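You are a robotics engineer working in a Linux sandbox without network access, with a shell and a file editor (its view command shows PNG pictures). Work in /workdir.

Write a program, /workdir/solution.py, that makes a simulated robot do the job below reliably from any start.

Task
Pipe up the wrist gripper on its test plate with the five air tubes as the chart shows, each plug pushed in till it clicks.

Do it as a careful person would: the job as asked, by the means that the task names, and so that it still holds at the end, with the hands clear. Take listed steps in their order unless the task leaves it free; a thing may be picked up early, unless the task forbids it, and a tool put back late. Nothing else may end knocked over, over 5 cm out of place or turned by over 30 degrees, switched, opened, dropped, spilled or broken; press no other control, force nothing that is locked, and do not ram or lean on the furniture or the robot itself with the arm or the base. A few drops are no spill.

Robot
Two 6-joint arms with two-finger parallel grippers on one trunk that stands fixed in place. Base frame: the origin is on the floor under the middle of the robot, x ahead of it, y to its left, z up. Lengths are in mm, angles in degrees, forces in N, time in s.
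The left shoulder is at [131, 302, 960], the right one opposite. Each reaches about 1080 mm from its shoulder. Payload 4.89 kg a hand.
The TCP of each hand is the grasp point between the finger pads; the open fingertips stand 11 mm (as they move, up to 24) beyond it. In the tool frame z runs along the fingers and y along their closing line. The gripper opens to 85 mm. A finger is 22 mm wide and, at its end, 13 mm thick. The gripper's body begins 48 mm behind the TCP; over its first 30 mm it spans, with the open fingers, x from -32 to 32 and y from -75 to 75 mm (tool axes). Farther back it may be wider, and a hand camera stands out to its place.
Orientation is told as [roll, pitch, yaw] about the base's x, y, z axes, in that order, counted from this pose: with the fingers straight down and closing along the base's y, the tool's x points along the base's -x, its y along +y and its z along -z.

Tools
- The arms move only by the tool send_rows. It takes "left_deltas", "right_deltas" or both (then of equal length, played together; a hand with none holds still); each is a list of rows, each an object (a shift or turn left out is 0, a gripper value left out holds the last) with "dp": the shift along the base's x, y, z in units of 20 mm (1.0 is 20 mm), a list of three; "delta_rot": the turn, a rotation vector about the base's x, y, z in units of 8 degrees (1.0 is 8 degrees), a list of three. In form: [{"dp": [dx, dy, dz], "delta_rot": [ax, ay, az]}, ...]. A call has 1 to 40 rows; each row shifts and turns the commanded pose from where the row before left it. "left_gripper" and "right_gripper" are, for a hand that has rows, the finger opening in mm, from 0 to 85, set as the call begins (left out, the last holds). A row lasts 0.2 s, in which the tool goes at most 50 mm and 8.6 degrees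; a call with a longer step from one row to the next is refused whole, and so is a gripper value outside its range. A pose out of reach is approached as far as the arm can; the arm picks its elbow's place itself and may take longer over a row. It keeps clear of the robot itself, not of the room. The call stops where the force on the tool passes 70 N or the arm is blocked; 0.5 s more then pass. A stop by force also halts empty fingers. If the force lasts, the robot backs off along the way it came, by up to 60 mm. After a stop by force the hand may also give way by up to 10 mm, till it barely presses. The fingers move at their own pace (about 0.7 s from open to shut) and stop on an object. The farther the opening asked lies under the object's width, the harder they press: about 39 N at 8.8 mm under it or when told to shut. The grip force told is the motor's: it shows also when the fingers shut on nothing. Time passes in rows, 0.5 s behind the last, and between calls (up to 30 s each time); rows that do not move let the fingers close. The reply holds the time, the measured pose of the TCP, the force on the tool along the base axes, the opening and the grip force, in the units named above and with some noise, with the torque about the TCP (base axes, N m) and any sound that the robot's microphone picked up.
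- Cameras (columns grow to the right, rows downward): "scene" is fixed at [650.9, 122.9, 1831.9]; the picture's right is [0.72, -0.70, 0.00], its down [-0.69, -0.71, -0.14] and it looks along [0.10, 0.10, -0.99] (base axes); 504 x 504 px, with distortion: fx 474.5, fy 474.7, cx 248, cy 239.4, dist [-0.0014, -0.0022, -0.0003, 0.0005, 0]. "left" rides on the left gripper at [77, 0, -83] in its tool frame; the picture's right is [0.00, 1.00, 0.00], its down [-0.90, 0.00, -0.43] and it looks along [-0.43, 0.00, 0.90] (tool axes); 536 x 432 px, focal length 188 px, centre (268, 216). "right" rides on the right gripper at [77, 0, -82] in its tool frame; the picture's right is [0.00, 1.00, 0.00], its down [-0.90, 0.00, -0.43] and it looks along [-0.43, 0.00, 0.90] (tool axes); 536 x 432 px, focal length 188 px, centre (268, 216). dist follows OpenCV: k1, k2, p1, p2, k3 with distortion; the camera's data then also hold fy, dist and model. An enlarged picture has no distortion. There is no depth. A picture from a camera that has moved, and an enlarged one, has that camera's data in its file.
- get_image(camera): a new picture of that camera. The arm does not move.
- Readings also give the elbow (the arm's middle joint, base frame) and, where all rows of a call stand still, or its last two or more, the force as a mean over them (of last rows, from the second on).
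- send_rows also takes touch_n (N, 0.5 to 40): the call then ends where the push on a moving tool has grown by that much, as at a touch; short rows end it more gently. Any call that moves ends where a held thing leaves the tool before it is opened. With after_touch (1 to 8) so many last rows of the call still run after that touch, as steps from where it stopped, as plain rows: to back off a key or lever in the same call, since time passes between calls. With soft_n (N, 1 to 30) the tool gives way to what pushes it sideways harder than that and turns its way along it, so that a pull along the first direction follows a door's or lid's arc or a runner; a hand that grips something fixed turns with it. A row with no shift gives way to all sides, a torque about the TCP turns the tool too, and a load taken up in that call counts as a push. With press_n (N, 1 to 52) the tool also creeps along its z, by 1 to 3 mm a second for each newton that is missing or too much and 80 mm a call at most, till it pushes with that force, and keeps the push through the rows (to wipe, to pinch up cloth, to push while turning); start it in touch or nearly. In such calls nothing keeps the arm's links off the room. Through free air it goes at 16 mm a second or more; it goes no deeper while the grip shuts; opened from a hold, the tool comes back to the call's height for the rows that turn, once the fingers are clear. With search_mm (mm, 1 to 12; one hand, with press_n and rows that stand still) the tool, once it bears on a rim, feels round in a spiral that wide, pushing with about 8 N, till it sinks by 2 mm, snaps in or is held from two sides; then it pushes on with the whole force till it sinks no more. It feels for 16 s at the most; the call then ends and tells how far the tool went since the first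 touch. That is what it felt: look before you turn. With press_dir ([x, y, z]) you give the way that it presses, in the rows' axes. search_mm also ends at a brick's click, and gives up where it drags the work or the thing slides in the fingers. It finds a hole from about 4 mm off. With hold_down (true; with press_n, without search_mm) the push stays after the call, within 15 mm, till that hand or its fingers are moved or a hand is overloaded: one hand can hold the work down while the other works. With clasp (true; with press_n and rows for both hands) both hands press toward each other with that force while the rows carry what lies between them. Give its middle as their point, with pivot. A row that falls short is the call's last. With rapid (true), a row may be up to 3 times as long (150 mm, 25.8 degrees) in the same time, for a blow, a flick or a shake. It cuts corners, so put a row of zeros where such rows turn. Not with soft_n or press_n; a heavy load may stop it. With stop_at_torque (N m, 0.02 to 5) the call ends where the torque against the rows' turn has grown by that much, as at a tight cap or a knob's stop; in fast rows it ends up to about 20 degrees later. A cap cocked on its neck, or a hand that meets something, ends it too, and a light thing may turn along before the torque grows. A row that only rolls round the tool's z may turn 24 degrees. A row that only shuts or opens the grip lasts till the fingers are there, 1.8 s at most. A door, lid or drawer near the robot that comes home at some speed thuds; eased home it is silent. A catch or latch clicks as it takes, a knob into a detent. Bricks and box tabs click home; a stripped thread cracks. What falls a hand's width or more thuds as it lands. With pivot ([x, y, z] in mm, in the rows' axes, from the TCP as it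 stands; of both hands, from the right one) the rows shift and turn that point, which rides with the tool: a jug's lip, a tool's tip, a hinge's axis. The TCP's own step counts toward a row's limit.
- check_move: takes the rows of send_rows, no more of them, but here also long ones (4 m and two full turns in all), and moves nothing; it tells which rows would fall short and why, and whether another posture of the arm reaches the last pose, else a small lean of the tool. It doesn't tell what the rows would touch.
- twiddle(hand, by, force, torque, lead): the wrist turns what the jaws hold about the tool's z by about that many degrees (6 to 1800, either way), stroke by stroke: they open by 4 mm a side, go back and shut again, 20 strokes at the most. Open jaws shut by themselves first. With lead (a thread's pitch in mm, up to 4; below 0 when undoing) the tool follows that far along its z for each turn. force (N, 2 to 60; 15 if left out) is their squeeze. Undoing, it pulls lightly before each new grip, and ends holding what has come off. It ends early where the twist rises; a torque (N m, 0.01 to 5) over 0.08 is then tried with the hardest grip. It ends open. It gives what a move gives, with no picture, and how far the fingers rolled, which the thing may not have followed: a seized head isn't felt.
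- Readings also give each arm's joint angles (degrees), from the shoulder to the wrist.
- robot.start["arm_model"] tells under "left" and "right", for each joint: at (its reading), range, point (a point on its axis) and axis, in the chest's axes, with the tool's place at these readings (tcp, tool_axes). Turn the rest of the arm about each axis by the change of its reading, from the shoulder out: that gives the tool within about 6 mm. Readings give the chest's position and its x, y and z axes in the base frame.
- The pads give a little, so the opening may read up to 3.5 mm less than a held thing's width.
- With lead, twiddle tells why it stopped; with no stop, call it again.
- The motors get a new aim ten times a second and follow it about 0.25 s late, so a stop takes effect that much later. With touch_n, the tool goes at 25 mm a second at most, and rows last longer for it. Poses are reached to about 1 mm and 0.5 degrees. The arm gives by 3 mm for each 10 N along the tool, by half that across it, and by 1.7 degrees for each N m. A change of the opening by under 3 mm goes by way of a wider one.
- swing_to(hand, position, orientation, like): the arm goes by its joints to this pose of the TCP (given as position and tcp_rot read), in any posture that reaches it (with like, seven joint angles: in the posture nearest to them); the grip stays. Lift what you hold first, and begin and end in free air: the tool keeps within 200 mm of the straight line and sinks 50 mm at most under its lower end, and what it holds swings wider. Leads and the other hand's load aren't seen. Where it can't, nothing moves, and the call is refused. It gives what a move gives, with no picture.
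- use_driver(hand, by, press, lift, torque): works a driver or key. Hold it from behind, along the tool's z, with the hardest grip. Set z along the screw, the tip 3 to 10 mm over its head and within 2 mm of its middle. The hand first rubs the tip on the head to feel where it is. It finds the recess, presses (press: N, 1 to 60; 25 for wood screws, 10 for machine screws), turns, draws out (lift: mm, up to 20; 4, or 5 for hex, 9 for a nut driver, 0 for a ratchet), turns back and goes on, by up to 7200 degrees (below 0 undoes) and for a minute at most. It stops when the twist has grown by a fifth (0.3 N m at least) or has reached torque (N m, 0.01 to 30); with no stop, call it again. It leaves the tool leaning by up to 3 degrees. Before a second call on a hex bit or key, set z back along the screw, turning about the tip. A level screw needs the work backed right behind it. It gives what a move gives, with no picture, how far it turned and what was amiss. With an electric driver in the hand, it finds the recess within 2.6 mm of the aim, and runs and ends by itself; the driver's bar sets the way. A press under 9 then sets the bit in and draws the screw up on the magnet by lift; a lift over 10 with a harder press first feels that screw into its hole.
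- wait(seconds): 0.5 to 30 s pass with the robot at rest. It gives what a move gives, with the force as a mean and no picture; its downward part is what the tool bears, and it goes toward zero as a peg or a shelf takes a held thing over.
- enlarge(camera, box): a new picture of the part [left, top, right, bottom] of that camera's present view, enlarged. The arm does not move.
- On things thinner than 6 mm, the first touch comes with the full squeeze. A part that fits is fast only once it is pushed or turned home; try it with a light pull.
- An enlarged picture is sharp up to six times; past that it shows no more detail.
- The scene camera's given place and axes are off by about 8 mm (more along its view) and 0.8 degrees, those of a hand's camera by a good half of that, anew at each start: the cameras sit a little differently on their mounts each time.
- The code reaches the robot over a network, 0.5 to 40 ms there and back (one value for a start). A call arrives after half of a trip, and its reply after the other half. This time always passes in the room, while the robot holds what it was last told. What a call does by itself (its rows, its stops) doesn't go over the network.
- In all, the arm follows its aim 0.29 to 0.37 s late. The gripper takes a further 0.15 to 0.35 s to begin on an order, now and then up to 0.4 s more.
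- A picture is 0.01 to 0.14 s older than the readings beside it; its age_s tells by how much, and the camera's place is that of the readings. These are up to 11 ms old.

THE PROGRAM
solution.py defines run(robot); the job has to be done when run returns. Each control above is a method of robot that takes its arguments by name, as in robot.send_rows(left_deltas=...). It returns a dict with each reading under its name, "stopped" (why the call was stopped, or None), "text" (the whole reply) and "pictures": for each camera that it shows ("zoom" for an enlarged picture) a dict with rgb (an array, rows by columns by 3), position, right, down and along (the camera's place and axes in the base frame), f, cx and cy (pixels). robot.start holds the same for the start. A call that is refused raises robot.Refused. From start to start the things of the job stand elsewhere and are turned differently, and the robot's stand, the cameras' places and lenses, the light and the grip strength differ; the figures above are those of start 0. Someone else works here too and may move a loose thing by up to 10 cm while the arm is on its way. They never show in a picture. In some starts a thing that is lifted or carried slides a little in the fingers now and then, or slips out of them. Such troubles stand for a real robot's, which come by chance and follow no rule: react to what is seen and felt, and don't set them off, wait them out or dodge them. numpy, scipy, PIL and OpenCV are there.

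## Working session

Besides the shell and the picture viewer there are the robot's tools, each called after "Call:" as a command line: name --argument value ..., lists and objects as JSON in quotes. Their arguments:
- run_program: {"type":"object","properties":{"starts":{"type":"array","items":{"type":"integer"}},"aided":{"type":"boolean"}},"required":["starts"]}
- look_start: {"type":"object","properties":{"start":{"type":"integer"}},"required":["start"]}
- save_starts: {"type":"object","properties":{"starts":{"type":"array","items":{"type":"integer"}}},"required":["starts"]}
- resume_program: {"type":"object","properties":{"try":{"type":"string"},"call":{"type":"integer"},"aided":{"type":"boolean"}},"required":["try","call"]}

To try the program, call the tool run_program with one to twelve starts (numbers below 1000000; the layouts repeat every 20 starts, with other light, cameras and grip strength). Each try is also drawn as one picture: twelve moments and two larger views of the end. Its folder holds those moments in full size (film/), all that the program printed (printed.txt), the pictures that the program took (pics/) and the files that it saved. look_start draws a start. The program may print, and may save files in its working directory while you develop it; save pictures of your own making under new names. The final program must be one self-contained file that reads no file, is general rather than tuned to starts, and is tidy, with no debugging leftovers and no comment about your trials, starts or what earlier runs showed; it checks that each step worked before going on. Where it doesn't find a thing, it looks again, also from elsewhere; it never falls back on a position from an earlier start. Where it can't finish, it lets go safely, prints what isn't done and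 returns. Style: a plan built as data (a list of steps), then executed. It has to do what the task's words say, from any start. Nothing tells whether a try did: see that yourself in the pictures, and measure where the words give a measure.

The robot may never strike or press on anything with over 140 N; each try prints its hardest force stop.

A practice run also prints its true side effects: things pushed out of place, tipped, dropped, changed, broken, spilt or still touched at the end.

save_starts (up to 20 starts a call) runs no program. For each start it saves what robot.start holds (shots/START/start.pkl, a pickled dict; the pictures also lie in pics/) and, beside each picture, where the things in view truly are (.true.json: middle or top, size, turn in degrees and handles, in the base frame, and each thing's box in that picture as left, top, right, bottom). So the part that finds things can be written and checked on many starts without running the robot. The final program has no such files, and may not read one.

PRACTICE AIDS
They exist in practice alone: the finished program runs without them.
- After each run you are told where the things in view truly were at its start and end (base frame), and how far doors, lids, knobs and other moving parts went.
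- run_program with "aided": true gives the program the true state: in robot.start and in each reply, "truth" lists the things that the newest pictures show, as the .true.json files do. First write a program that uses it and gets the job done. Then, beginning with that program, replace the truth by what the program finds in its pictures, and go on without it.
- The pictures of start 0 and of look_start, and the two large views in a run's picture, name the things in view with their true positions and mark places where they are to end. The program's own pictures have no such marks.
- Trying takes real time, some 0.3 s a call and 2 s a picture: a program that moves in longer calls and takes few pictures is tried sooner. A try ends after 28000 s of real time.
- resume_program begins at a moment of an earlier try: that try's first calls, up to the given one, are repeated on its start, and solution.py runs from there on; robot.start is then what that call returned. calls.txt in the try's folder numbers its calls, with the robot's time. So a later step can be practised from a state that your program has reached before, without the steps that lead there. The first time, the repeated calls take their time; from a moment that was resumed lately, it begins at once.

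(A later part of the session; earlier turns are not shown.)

View /workdir/runs/046_start311/film.png

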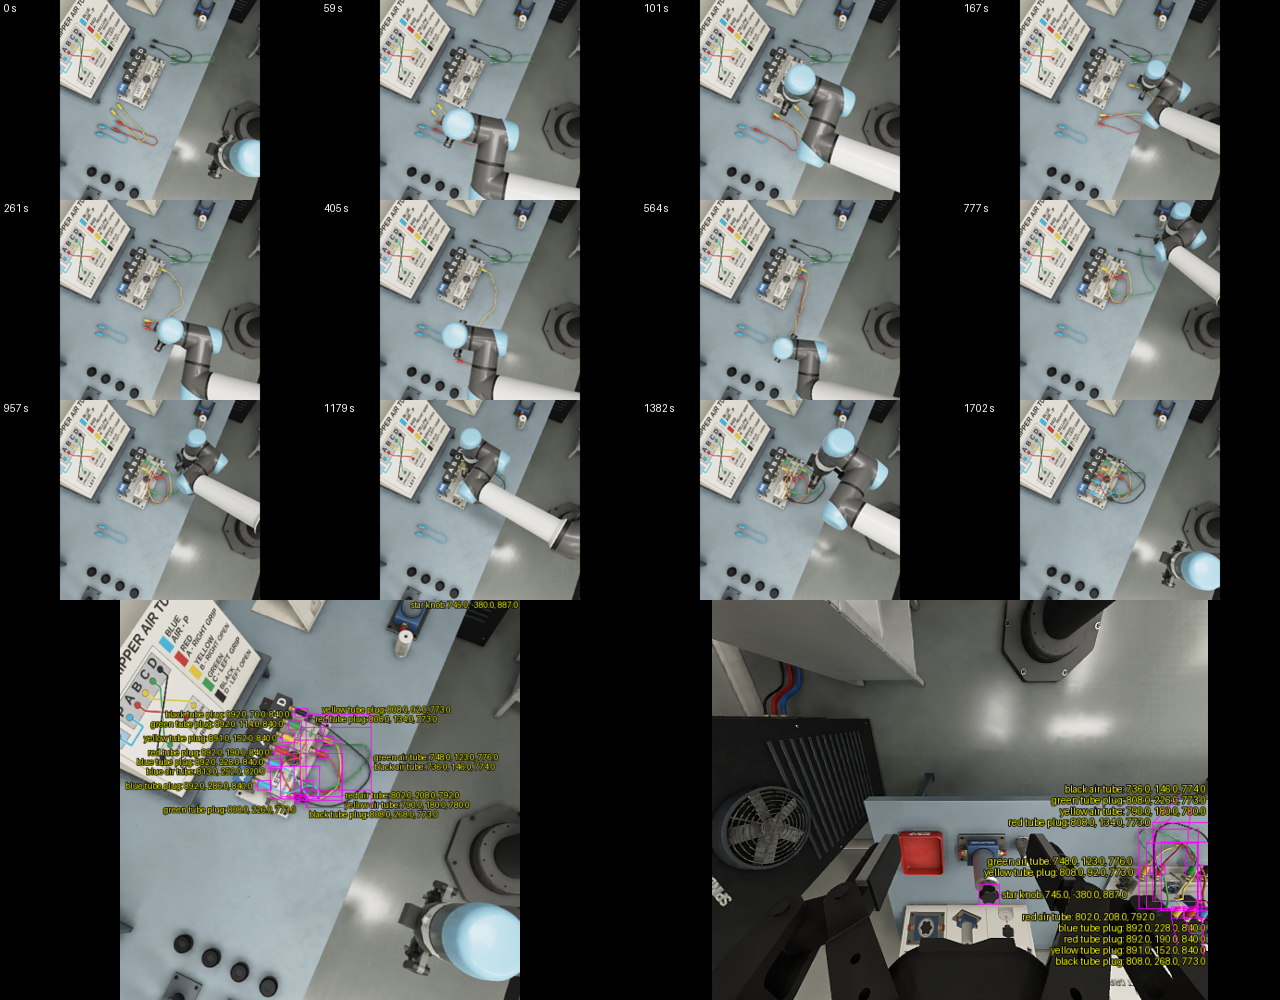

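View /workdir/runs/046_start300/film.png

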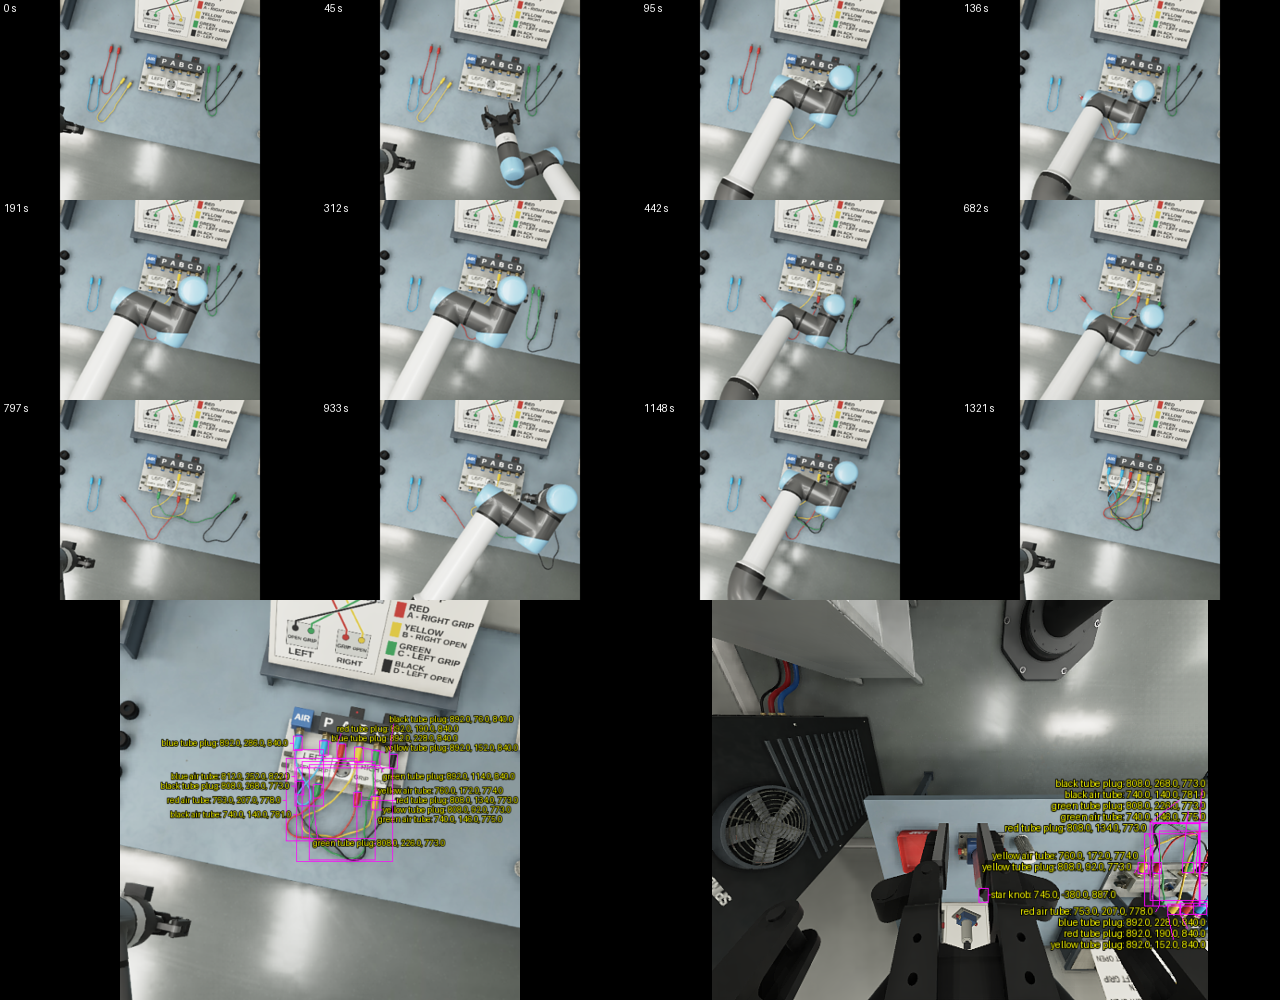

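Call:
run_program --starts '[312,313,314,315,316,317,318,319,320,321,322,323]'

```text
start 312: the program ran to its end; ended at 642 s after 401 calls; force stops 0; side effects: none; picture: runs/047_start312/film.png
truly, at the start (base frame, mm): blue air tube middle [929.0, 464.0, 743.0]; blue tube plug middle [1019.0, 467.0, 747.0], turned -100.0 degrees; blue tube plug middle [1013.0, 430.0, 747.0], turned -100.0 degrees; red air tube middle [675.0, 527.0, 743.0]; red tube plug middle [787.0, 470.0, 747.0], turned -126.0 degrees; red tube plug middle [765.0, 439.0, 747.0], turned -126.0 degrees; yellow air tube middle [778.0, 408.0, 743.0]; yellow tube plug middle [904.0, 425.0, 747.0], turned -96.0 degrees; yellow tube plug middle [900.0, 387.0, 747.0], turned -96.0 degrees; green air tube middle [649.0, -15.0, 743.0]; green tube plug middle [754.0, 62.0, 747.0], turned -62.0 degrees; green tube plug middle [772.0, 29.0, 747.0], turned -62.0 degrees; black air tube middle [831.0, -23.0, 743.0]; black tube plug middle [967.0, -44.0, 747.0], turned -121.0 degrees; black tube plug middle [947.0, -76.0, 747.0], turned -121.0 degrees; knurled collet nut middle [680.0, 704.0, 753.0], turned 180.0 degrees
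truly, at the end (base frame, mm): blue air tube middle [814.0, 253.0, 819.0]; blue tube plug middle [892.0, 228.0, 840.0], turned -90.0 degrees; blue tube plug middle [892.0, 286.0, 840.0], turned -90.0 degrees; red air tube middle [754.0, 207.0, 777.0]; red tube plug middle [892.0, 190.0, 840.0], turned -90.0 degrees; red tube plug middle [808.0, 134.0, 773.0], turned -90.0 degrees; yellow air tube middle [752.0, 162.0, 776.0]; yellow tube plug middle [892.0, 152.0, 840.0], turned -90.0 degrees; yellow tube plug middle [808.0, 92.0, 773.0], turned -90.0 degrees; green air tube middle [744.0, 131.0, 776.0]; green tube plug middle [808.0, 226.0, 773.0], turned -90.0 degrees; green tube plug middle [892.0, 114.0, 840.0], turned -90.0 degrees; black air tube middle [740.0, 136.0, 776.0]; black tube plug middle [808.0, 268.0, 773.0], turned -90.0 degrees; black tube plug middle [892.0, 76.0, 840.0], turned -90.0 degrees; star knob middle [745.0, -380.0, 887.0], turned -90.0 degrees

start 313: the program ran to its end; ended at 665 s after 400 calls; force stops 0; side effects: none; picture: runs/047_start313/film.png
truly, at the start (base frame, mm): blue air tube middle [705.0, 525.0, 745.0]; blue tube plug middle [788.0, 559.0, 747.0], turned -80.0 degrees; blue tube plug middle [797.0, 520.0, 747.0], turned -83.0 degrees; red air tube middle [796.0, 512.0, 743.0]; red tube plug middle [916.0, 476.0, 747.0], turned -116.0 degrees; red tube plug middle [900.0, 441.0, 747.0], turned -116.0 degrees; yellow air tube middle [635.0, 281.0, 742.0]; yellow tube plug middle [757.0, 313.0, 747.0], turned -84.0 degrees; yellow tube plug middle [761.0, 276.0, 747.0], turned -84.0 degrees; green air tube middle [872.0, -36.0, 743.0]; green tube plug middle [999.0, -9.0, 747.0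], turned -90.0 degrees; green tube plug middle [1002.0, -47.0, 747.0], turned -86.0 degrees; black air tube middle [803.0, -46.0, 744.0]; black tube plug middle [936.0, -73.0, 747.0], turned -109.0 degrees; black tube plug middle [923.0, -108.0, 747.0], turned -104.0 degrees; star knob middle [745.0, -380.0, 887.0], turned -90.0 degrees
truly, at the end (base frame, mm): blue air tube middle [811.0, 256.0, 825.0]; blue tube plug middle [892.0, 228.0, 840.0], turned -90.0 degrees; blue tube plug middle [892.0, 286.0, 840.0], turned -90.0 degrees; red air tube middle [754.0, 208.0, 777.0]; red tube plug middle [892.0, 190.0, 840.0], turned -90.0 degrees; red tube plug middle [808.0, 134.0, 773.0], turned -90.0 degrees; yellow air tube middle [754.0, 167.0, 776.0]; yellow tube plug middle [892.0, 152.0, 840.0], turned -90.0 degrees; yellow tube plug middle [808.0, 92.0, 773.0], turned -90.0 degrees; green air tube middle [744.0, 131.0, 776.0]; green tube plug middle [808.0, 226.0, 773.0], turned -90.0 degrees; green tube plug middle [892.0, 114.0, 840.0], turned -90.0 degrees; black air tube middle [739.0, 143.0, 776.0]; black tube plug middle [808.0, 268.0, 773.0], turned -90.0 degrees; black tube plug middle [892.0, 76.0, 840.0], turned -90.0 degrees; star knob middle [745.0, -380.0, 887.0], turned -90.0 degrees

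start 314: the program ran to its end; ended at 592 s after 387 calls; force stops 0; side effects: none; picture: runs/047_start314/film.png
truly, at the start (base frame, mm): blue air tube middle [915.0, 459.0, 743.0]; blue tube plug middle [983.0, 457.0, 747.0], turned -72.0 degrees; blue tube plug middle [994.0, 420.0, 747.0], turned -72.0 degrees; red air tube middle [739.0, 465.0, 743.0]; red tube plug middle [864.0, 478.0, 747.0], turned -93.0 degrees; red tube plug middle [862.0, 440.0, 747.0], turned -93.0 degrees; yellow air tube middle [721.0, 381.0, 743.0]; yellow tube plug middle [845.0, 404.0, 747.0], turned -88.0 degrees; yellow tube plug middle [846.0, 366.0, 747.0], turned -88.0 degrees; green air tube middle [637.0, 37.0, 742.0]; green tube plug middle [766.0, 56.0, 747.0], turned -90.0 degrees; green tube plug middle [766.0, 19.0, 747.0], turned -90.0 degrees; black air tube middle [756.0, -83.0, 743.0]; black tube plug middle [892.0, -78.0, 747.0], turned -96.0 degrees; black tube plug middle [888.0, -116.0, 747.0], turned -96.0 degrees; white element middle [725.0, -265.0, 776.0], turned -90.0 degrees
truly, at the end (base frame, mm): blue air tube middle [814.0, 247.0, 827.0]; blue tube plug middle [892.0, 228.0, 840.0], turned -91.0 degrees; blue tube plug middle [892.0, 286.0, 840.0], turned -90.0 degrees; red air tube middle [754.0, 208.0, 777.0]; red tube plug middle [892.0, 190.0, 840.0], turned -90.0 degrees; red tube plug middle [808.0, 134.0, 773.0], turned -90.0 degrees; yellow air tube middle [755.0, 168.0, 776.0]; yellow tube plug middle [892.0, 152.0, 840.0], turned -90.0 degrees; yellow tube plug middle [808.0, 92.0, 773.0], turned -90.0 degrees; green air tube middle [744.0, 132.0, 776.0]; green tube plug middle [808.0, 226.0, 773.0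], turned -90.0 degrees; green tube plug middle [892.0, 114.0, 840.0], turned -90.0 degrees; black air tube middle [739.0, 143.0, 775.0]; black tube plug middle [808.0, 268.0, 773.0], turned -90.0 degrees; black tube plug middle [892.0, 76.0, 840.0], turned -90.0 degrees; star knob middle [745.0, -380.0, 887.0], turned -90.0 degrees

start 315: the program ran to its end; ended at 691 s after 427 calls; force stops 0; side effects: none; picture: runs/047_start315/film.png
truly, at the start (base frame, mm): blue air tube middle [844.0, 547.0, 743.0]; blue tube plug middle [935.0, 545.0, 747.0], turned -103.0 degrees; blue tube plug middle [927.0, 508.0, 747.0], turned -103.0 degrees; red air tube middle [891.0, 489.0, 743.0]; red tube plug middle [1000.0, 425.0, 747.0], turned -129.0 degrees; red tube plug middle [976.0, 396.0, 747.0], turned -130.0 degrees; yellow air tube middle [690.0, 424.0, 743.0]; yellow tube plug middle [809.0, 382.0, 747.0], turned -118.0 degrees; yellow tube plug middle [790.0, 348.0, 747.0], turned -118.0 degrees; green air tube middle [740.0, -31.0, 743.0]; green tube plug middle [864.0, -2.0, 747.0], turned -94.0 degrees; green tube plug middle [873.0, -39.0, 747.0], turned -83.0 degrees; black air tube middle [682.0, -50.0, 744.0]; black tube plug middle [820.0, -88.0, 747.0], turned -114.0 degrees; black tube plug middle [784.0, -129.0, 747.0], turned -110.0 degrees; knurled collet nut middle [680.0, 704.0, 753.0], turned 180.0 degrees
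truly, at the end (base frame, mm): blue air tube middle [812.0, 255.0, 821.0]; blue tube plug middle [892.0, 228.0, 840.0], turned -90.0 degrees; blue tube plug middle [892.0, 286.0, 840.0], turned -90.0 degrees; red air tube middle [755.0, 209.0, 777.0]; red tube plug middle [892.0, 190.0, 840.0], turned -90.0 degrees; red tube plug middle [808.0, 134.0, 773.0], turned -90.0 degrees; yellow air tube middle [755.0, 167.0, 775.0]; yellow tube plug middle [892.0, 152.0, 840.0], turned -90.0 degrees; yellow tube plug middle [808.0, 92.0, 773.0], turned -90.0 degrees; green air tube middle [744.0, 130.0, 776.0]; green tube plug middle [808.0, 226.0, 773.0], turned -90.0 degrees; green tube plug middle [892.0, 114.0, 840.0], turned -90.0 degrees; black air tube middle [739.0, 143.0, 775.0]; black tube plug middle [808.0, 268.0, 773.0], turned -90.0 degrees; black tube plug middle [892.0, 76.0, 840.0], turned -90.0 degrees; star knob middle [745.0, -380.0, 887.0], turned -90.0 degrees
Taking the blue tube: the fingers met something on the way down.

start 316: the program ran to its end; ended at 664 s after 437 calls; force stops 0; side effects: none; picture: runs/047_start316/film.png
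truly, at the start (base frame, mm): blue air tube middle [894.0, 384.0, 743.0]; blue tube plug middle [963.0, 446.0, 747.0], turned -59.0 degrees; blue tube plug middle [979.0, 411.0, 747.0], turned -59.0 degrees; red air tube middle [707.0, 497.0, 743.0]; red tube plug middle [829.0, 468.0, 747.0], turned -112.0 degrees; red tube plug middle [815.0, 433.0, 747.0], turned -112.0 degrees; yellow air tube middle [786.0, 358.0, 743.0]; yellow tube plug middle [898.0, 421.0, 747.0], turned -70.0 degrees; yellow tube plug middle [908.0, 378.0, 747.0], turned -69.0 degrees; green air tube middle [793.0, 4.0, 744.0]; green tube plug middle [924.0, 8.0, 747.0], turned -94.0 degrees; green tube plug middle [920.0, -17.0, 747.0], turned -91.0 degrees; black air tube middle [819.0, -59.0, 744.0]; black tube plug middle [949.0, -100.0, 747.0], turned -112.0 degrees; black tube plug middle [930.0, -134.0, 747.0], turned -119.0 degrees; star knob middle [745.0, -380.0, 887.0], turned -90.0 degrees
truly, at the end (base frame, mm): blue air tube middle [812.0, 253.0, 822.0]; blue tube plug middle [892.0, 228.0, 840.0], turned -90.0 degrees; blue tube plug middle [892.0, 286.0, 840.0], turned -90.0 degrees; red air tube middle [755.0, 208.0, 776.0]; red tube plug middle [892.0, 190.0, 840.0], turned -90.0 degrees; red tube plug middle [808.0, 134.0, 773.0], turned -90.0 degrees; yellow air tube middle [755.0, 168.0, 775.0]; yellow tube plug middle [892.0, 152.0, 840.0], turned -90.0 degrees; yellow tube plug middle [808.0, 92.0, 773.0], turned -90.0 degrees; green air tube middle [740.0, 156.0, 774.0]; green tube plug middle [808.0, 226.0, 773.0], turned -90.0 degrees; green tube plug middle [892.0, 114.0, 840.0], turned -90.0 degrees; black air tube middle [751.0, 132.0, 787.0]; black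 tube plug middle [808.0, 268.0, 773.0], turned -90.0 degrees; black tube plug middle [892.0, 76.0, 840.0], turned -90.0 degrees; star knob middle [745.0, -380.0, 887.0], turned -90.0 degrees
Taking the green tube: the fingers met something on the way down.

start 317: the program ran to its end; ended at 587 s after 375 calls; force stops 0; side effects: none; picture: runs/047_start317/film.png
truly, at the start (base frame, mm): blue air tube middle [790.0, 505.0, 743.0]; blue tube plug middle [862.0, 552.0, 747.0], turned -59.0 degrees; blue tube plug middle [882.0, 519.0, 747.0], turned -59.0 degrees; red air tube middle [677.0, 479.0, 743.0]; red tube plug middle [801.0, 460.0, 747.0], turned -107.0 degrees; red tube plug middle [790.0, 424.0, 747.0], turned -107.0 degrees; yellow air tube middle [809.0, 394.0, 743.0]; yellow tube plug middle [927.0, 439.0, 747.0], turned -82.0 degrees; yellow tube plug middle [933.0, 402.0, 747.0], turned -82.0 degrees; green air tube middle [846.0, 6.0, 746.0]; green tube plug middle [970.0, -33.0, 747.0], turned -118.0 degrees; green tube plug middle [952.0, -67.0, 747.0], turned -118.0 degrees; black air tube middle [723.0, -52.0, 743.0]; black tube plug middle [851.0, -96.0, 747.0], turned -117.0 degrees; black tube plug middle [834.0, -130.0, 747.0], turned -117.0 degrees; knurled collet nut middle [680.0, 704.0, 753.0], turned 180.0 degrees
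truly, at the end (base frame, mm): blue air tube middle [814.0, 246.0, 820.0]; blue tube plug middle [892.0, 228.0, 840.0], turned -89.0 degrees; blue tube plug middle [892.0, 286.0, 840.0], turned -90.0 degrees; red air tube middle [754.0, 208.0, 777.0]; red tube plug middle [892.0, 190.0, 840.0], turned -90.0 degrees; red tube plug middle [808.0, 134.0, 773.0], turned -90.0 degrees; yellow air tube middle [751.0, 163.0, 776.0]; yellow tube plug middle [892.0, 152.0, 840.0], turned -90.0 degrees; yellow tube plug middle [808.0, 92.0, 773.0], turned -90.0 degrees; green air tube middle [742.0, 132.0, 777.0]; green tube plug middle [808.0, 226.0, 773.0], turned -90.0 degrees; green tube plug middle [892.0, 114.0, 840.0], turned -90.0 degrees; black air tube middle [738.0, 144.0, 776.0]; black tube plug middle [808.0, 268.0, 773.0], turned -90.0 degrees; black tube plug middle [892.0, 76.0, 840.0], turned -90.0 degrees; star knob middle [745.0, -380.0, 887.0], turned -90.0 degrees

start 318: the program ran to its end; ended at 653 s after 402 calls; force stops 0; side effects: none; picture: runs/047_start318/film.png
truly, at the start (base frame, mm): blue air tube middle [814.0, 567.0, 743.0]; blue tube plug middle [905.0, 560.0, 747.0], turned -106.0 degrees; blue tube plug middle [894.0, 524.0, 747.0], turned -106.0 degrees; red air tube middle [879.0, 511.0, 743.0]; red tube plug middle [989.0, 454.0, 747.0], turned -123.0 degrees; red tube plug middle [968.0, 422.0, 747.0], turned -123.0 degrees; yellow air tube middle [773.0, 414.0, 743.0]; yellow tube plug middle [895.0, 445.0, 747.0], turned -84.0 degrees; yellow tube plug middle [898.0, 407.0, 747.0], turned -84.0 degrees; green air tube middle [860.0, -7.0, 743.0]; green tube plug middle [989.0, 12.0, 747.0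], turned -90.0 degrees; green tube plug middle [989.0, -26.0, 747.0], turned -90.0 degrees; black air tube middle [836.0, -109.0, 743.0]; black tube plug middle [971.0, -96.0, 747.0], turned -93.0 degrees; black tube plug middle [970.0, -134.0, 747.0], turned -93.0 degrees; white element middle [725.0, -265.0, 776.0], turned -90.0 degrees
truly, at the end (base frame, mm): blue air tube middle [814.0, 261.0, 823.0]; blue tube plug middle [892.0, 228.0, 840.0], turned -90.0 degrees; blue tube plug middle [892.0, 286.0, 840.0], turned -90.0 degrees; red air tube middle [754.0, 210.0, 777.0]; red tube plug middle [892.0, 190.0, 840.0], turned -90.0 degrees; red tube plug middle [808.0, 134.0, 773.0], turned -90.0 degrees; yellow air tube middle [754.0, 166.0, 775.0]; yellow tube plug middle [892.0, 152.0, 840.0], turned -90.0 degrees; yellow tube plug middle [808.0, 92.0, 773.0], turned -90.0 degrees; green air tube middle [743.0, 132.0, 776.0]; green tube plug middle [808.0, 226.0, 773.0], turned -90.0 degrees; green tube plug middle [892.0, 114.0, 840.0], turned -90.0 degrees; black air tube middle [739.0, 143.0, 775.0]; black tube plug middle [808.0, 268.0, 773.0], turned -90.0 degrees; black tube plug middle [892.0, 76.0, 840.0], turned -90.0 degrees; star knob middle [745.0, -380.0, 887.0], turned -90.0 degrees

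start 319: the program ran to its end; ended at 701 s after 442 calls; force stops 0; side effects: none; picture: runs/047_start319/film.png
truly, at the start (base frame, mm): blue air tube middle [731.0, 569.0, 743.0]; blue tube plug middle [813.0, 531.0, 747.0], turned -127.0 degrees; blue tube plug middle [790.0, 500.0, 747.0], turned -127.0 degrees; red air tube middle [871.0, 476.0, 743.0]; red tube plug middle [998.0, 494.0, 747.0], turned -100.0 degrees; red tube plug middle [992.0, 456.0, 747.0], turned -100.0 degrees; yellow air tube middle [817.0, 346.0, 743.0]; yellow tube plug middle [917.0, 416.0, 747.0], turned -54.0 degrees; yellow tube plug middle [939.0, 385.0, 747.0], turned -54.0 degrees; green air tube middle [680.0, 57.0, 743.0]; green tube plug middle [797.0, -2.0, 747.0], turned -125.0 degrees; green tube plug middle [775.0, -33.0, 747.0], turned -125.0 degrees; black air tube middle [723.0, -57.0, 743.0]; black tube plug middle [846.0, -114.0, 747.0], turned -123.0 degrees; black tube plug middle [826.0, -146.0, 747.0], turned -123.0 degrees; knurled collet nut middle [680.0, 704.0, 753.0], turned 180.0 degrees
truly, at the end (base frame, mm): blue air tube middle [811.0, 254.0, 824.0]; blue tube plug middle [892.0, 228.0, 840.0], turned -90.0 degrees; blue tube plug middle [892.0, 286.0, 840.0], turned -90.0 degrees; red air tube middle [749.0, 198.0, 777.0]; red tube plug middle [892.0, 190.0, 840.0], turned -90.0 degrees; red tube plug middle [808.0, 134.0, 773.0], turned -90.0 degrees; yellow air tube middle [764.0, 178.0, 774.0]; yellow tube plug middle [892.0, 152.0, 840.0], turned -90.0 degrees; yellow tube plug middle [808.0, 92.0, 773.0], turned -90.0 degrees; green air tube middle [744.0, 131.0, 776.0]; green tube plug middle [808.0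, 226.0, 773.0], turned -90.0 degrees; green tube plug middle [892.0, 114.0, 840.0], turned -90.0 degrees; black air tube middle [739.0, 143.0, 776.0]; black tube plug middle [808.0, 268.0, 773.0], turned -90.0 degrees; black tube plug middle [892.0, 76.0, 840.0], turned -90.0 degrees; star knob middle [745.0, -380.0, 887.0], turned -90.0 degrees
Taking the yellow tube: the fingers met something on the way down.
Taking the yellow tube: the fingers met something on the way down.

start 320: the program ran to its end; ended at 602 s after 376 calls; force stops 0; side effects: none; picture: runs/047_start320/film.png
truly, at the start (base frame, mm): blue air tube middle [732.0, 520.0, 743.0]; blue tube plug middle [818.0, 548.0, 747.0], turned -84.0 degrees; blue tube plug middle [822.0, 510.0, 747.0], turned -84.0 degrees; red air tube middle [864.0, 475.0, 743.0]; red tube plug middle [988.0, 495.0, 747.0], turned -90.0 degrees; red tube plug middle [988.0, 457.0, 747.0], turned -90.0 degrees; yellow air tube middle [725.0, 432.0, 743.0]; yellow tube plug middle [847.0, 403.0, 747.0], turned -112.0 degrees; yellow tube plug middle [833.0, 367.0, 747.0], turned -112.0 degrees; green air tube middle [860.0, -14.0, 745.0]; green tube plug middle [981.0, 19.0, 747.0], turned -87.0 degrees; green tube plug middle [995.0, -24.0, 747.0], turned -87.0 degrees; black air tube middle [878.0, -56.0, 744.0]; black tube plug middle [1011.0, -96.0, 747.0], turned -114.0 degrees; black tube plug middle [986.0, -130.0, 747.0], turned -109.0 degrees; star knob middle [745.0, -380.0, 887.0], turned -90.0 degrees
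truly, at the end (base frame, mm): blue air tube middle [812.0, 253.0, 822.0]; blue tube plug middle [892.0, 228.0, 840.0], turned -90.0 degrees; blue tube plug middle [892.0, 286.0, 840.0], turned -90.0 degrees; red air tube middle [755.0, 208.0, 777.0]; red tube plug middle [892.0, 190.0, 840.0], turned -90.0 degrees; red tube plug middle [808.0, 134.0, 773.0], turned -90.0 degrees; yellow air tube middle [755.0, 168.0, 774.0]; yellow tube plug middle [892.0, 152.0, 840.0], turned -90.0 degrees; yellow tube plug middle [808.0, 92.0, 773.0], turned -90.0 degrees; green air tube middle [741.0, 152.0, 774.0]; green tube plug middle [808.0, 226.0, 773.0], turned -90.0 degrees; green tube plug middle [892.0, 114.0, 840.0], turned -90.0 degrees; black air tube middle [753.0, 128.0, 788.0]; black tube plug middle [808.0, 268.0, 773.0], turned -90.0 degrees; black tube plug middle [892.0, 76.0, 840.0], turned -90.0 degrees; star knob middle [745.0, -380.0, 887.0], turned -90.0 degrees

start 321: the program ran to its end; ended at 621 s after 409 calls; force stops 0; side effects: none; picture: runs/047_start321/film.png
truly, at the start (base frame, mm): blue air tube middle [913.0, 427.0, 743.0]; blue tube plug middle [1004.0, 435.0, 747.0], turned -97.0 degrees; blue tube plug middle [999.0, 397.0, 747.0], turned -97.0 degrees; red air tube middle [773.0, 419.0, 743.0]; red tube plug middle [888.0, 472.0, 747.0], turned -73.0 degrees; red tube plug middle [897.0, 435.0, 747.0], turned -82.0 degrees; yellow air tube middle [763.0, 366.0, 744.0]; yellow tube plug middle [887.0, 379.0, 747.0], turned -88.0 degrees; yellow tube plug middle [888.0, 352.0, 747.0], turned -90.0 degrees; green air tube middle [658.0, 48.0, 744.0]; green tube plug middle [777.0, -8.0, 747.0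], turned -124.0 degrees; green tube plug middle [755.0, -37.0, 747.0], turned -122.0 degrees; black air tube middle [714.0, -4.0, 743.0]; black tube plug middle [835.0, -68.0, 747.0], turned -128.0 degrees; black tube plug middle [810.0, -97.0, 747.0], turned -120.0 degrees; knurled collet nut middle [680.0, 704.0, 753.0], turned 180.0 degrees
truly, at the end (base frame, mm): blue air tube middle [813.0, 254.0, 819.0]; blue tube plug middle [892.0, 228.0, 839.0], turned -92.0 degrees; blue tube plug middle [892.0, 286.0, 840.0], turned -90.0 degrees; red air tube middle [754.0, 207.0, 777.0]; red tube plug middle [892.0, 190.0, 840.0], turned -90.0 degrees; red tube plug middle [808.0, 134.0, 773.0], turned -90.0 degrees; yellow air tube middle [751.0, 162.0, 775.0]; yellow tube plug middle [892.0, 152.0, 840.0], turned -90.0 degrees; yellow tube plug middle [808.0, 92.0, 773.0], turned -90.0 degrees; green air tube middle [744.0, 130.0, 776.0]; green tube plug middle [808.0, 226.0, 773.0], turned -90.0 degrees; green tube plug middle [892.0, 114.0, 840.0], turned -90.0 degrees; black air tube middle [739.0, 143.0, 775.0]; black tube plug middle [808.0, 268.0, 773.0], turned -90.0 degrees; black tube plug middle [892.0, 76.0, 840.0], turned -90.0 degrees; star knob middle [745.0, -380.0, 887.0], turned -90.0 degrees
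Taking the yellow tube: the hand does not get at the plug.

start 322: the program ran to its end; ended at 598 s after 392 calls; force stops 0; side effects: none; picture: runs/047_start322/film.png
truly, at the start (base frame, mm): blue air tube middle [689.0, 491.0, 743.0]; blue tube plug middle [765.0, 541.0, 747.0], turned -69.0 degrees; blue tube plug middle [779.0, 505.0, 747.0], turned -69.0 degrees; red air tube middle [836.0, 453.0, 743.0]; red tube plug middle [958.0, 483.0, 747.0], turned -85.0 degrees; red tube plug middle [961.0, 445.0, 747.0], turned -85.0 degrees; yellow air tube middle [762.0, 379.0, 743.0]; yellow tube plug middle [886.0, 401.0, 747.0], turned -89.0 degrees; yellow tube plug middle [887.0, 363.0, 747.0], turned -89.0 degrees; green air tube middle [857.0, -47.0, 743.0]; green tube plug middle [983.0, -13.0, 747.0], turned -83.0 degrees; green tube plug middle [988.0, -51.0, 747.0], turned -83.0 degrees; black air tube middle [708.0, -112.0, 743.0]; black tube plug middle [840.0, -87.0, 747.0], turned -88.0 degrees; black tube plug middle [844.0, -116.0, 747.0], turned -84.0 degrees; white element middle [725.0, -265.0, 776.0], turned -90.0 degrees
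truly, at the end (base frame, mm): blue air tube middle [812.0, 253.0, 823.0]; blue tube plug middle [892.0, 228.0, 840.0], turned -90.0 degrees; blue tube plug middle [892.0, 286.0, 840.0], turned -90.0 degrees; red air tube middle [754.0, 208.0, 777.0]; red tube plug middle [892.0, 190.0, 840.0], turned -90.0 degrees; red tube plug middle [808.0, 134.0, 773.0], turned -90.0 degrees; yellow air tube middle [755.0, 167.0, 775.0]; yellow tube plug middle [892.0, 152.0, 840.0], turned -90.0 degrees; yellow tube plug middle [808.0, 92.0, 773.0], turned -90.0 degrees; green air tube middle [744.0, 130.0, 776.0]; green tube plug middle [808.0, 226.0, 773.0], turned -90.0 degrees; green tube plug middle [892.0, 114.0, 840.0], turned -90.0 degrees; black air tube middle [739.0, 143.0, 775.0]; black tube plug middle [808.0, 268.0, 773.0], turned -90.0 degrees; black tube plug middle [892.0, 76.0, 840.0], turned -90.0 degrees; star knob middle [745.0, -380.0, 887.0], turned -90.0 degrees

start 323: the program ran to its end; ended at 745 s after 473 calls; force stops 0; side effects: none; picture: runs/047_start323/film.png
truly, at the start (base frame, mm): blue air tube middle [882.0, 494.0, 743.0]; blue tube plug middle [969.0, 469.0, 747.0], turned -118.0 degrees; blue tube plug middle [951.0, 436.0, 747.0], turned -118.0 degrees; red air tube middle [844.0, 409.0, 743.0]; red tube plug middle [959.0, 388.0, 747.0], turned -92.0 degrees; red tube plug middle [958.0, 350.0, 747.0], turned -92.0 degrees; yellow air tube middle [708.0, 354.0, 743.0]; yellow tube plug middle [828.0, 393.0, 747.0], turned -80.0 degrees; yellow tube plug middle [834.0, 355.0, 747.0], turned -80.0 degrees; green air tube middle [682.0, -86.0, 743.0]; green tube plug middle [783.0, -4.0, 747.0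], turned -59.0 degrees; green tube plug middle [803.0, -37.0, 747.0], turned -59.0 degrees; black air tube middle [806.0, -193.0, 743.0]; black tube plug middle [910.0, -114.0, 747.0], turned -62.0 degrees; black tube plug middle [928.0, -148.0, 747.0], turned -62.0 degrees; white element middle [725.0, -265.0, 776.0], turned -90.0 degrees
truly, at the end (base frame, mm): blue air tube middle [812.0, 253.0, 822.0]; blue tube plug middle [892.0, 228.0, 840.0], turned -91.0 degrees; blue tube plug middle [892.0, 286.0, 840.0], turned -90.0 degrees; red air tube middle [774.0, 230.0, 779.0]; red tube plug middle [892.0, 190.0, 840.0], turned -90.0 degrees; red tube plug middle [808.0, 134.0, 773.0], turned -91.0 degrees; yellow air tube middle [752.0, 160.0, 775.0]; yellow tube plug middle [892.0, 152.0, 840.0], turned -90.0 degrees; yellow tube plug middle [808.0, 92.0, 773.0], turned -90.0 degrees; green air tube middle [744.0, 131.0, 776.0]; green tube plug middle [808.0, 226.0, 773.0], turned -90.0 degrees; green tube plug middle [892.0, 114.0, 840.0], turned -90.0 degrees; black air tube middle [736.0, 146.0, 774.0]; black tube plug middle [808.0, 268.0, 773.0], turned -90.0 degrees; black tube plug middle [892.0, 76.0, 840.0], turned -90.0 degrees; star knob middle [745.0, -380.0, 887.0], turned -90.0 degrees
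```

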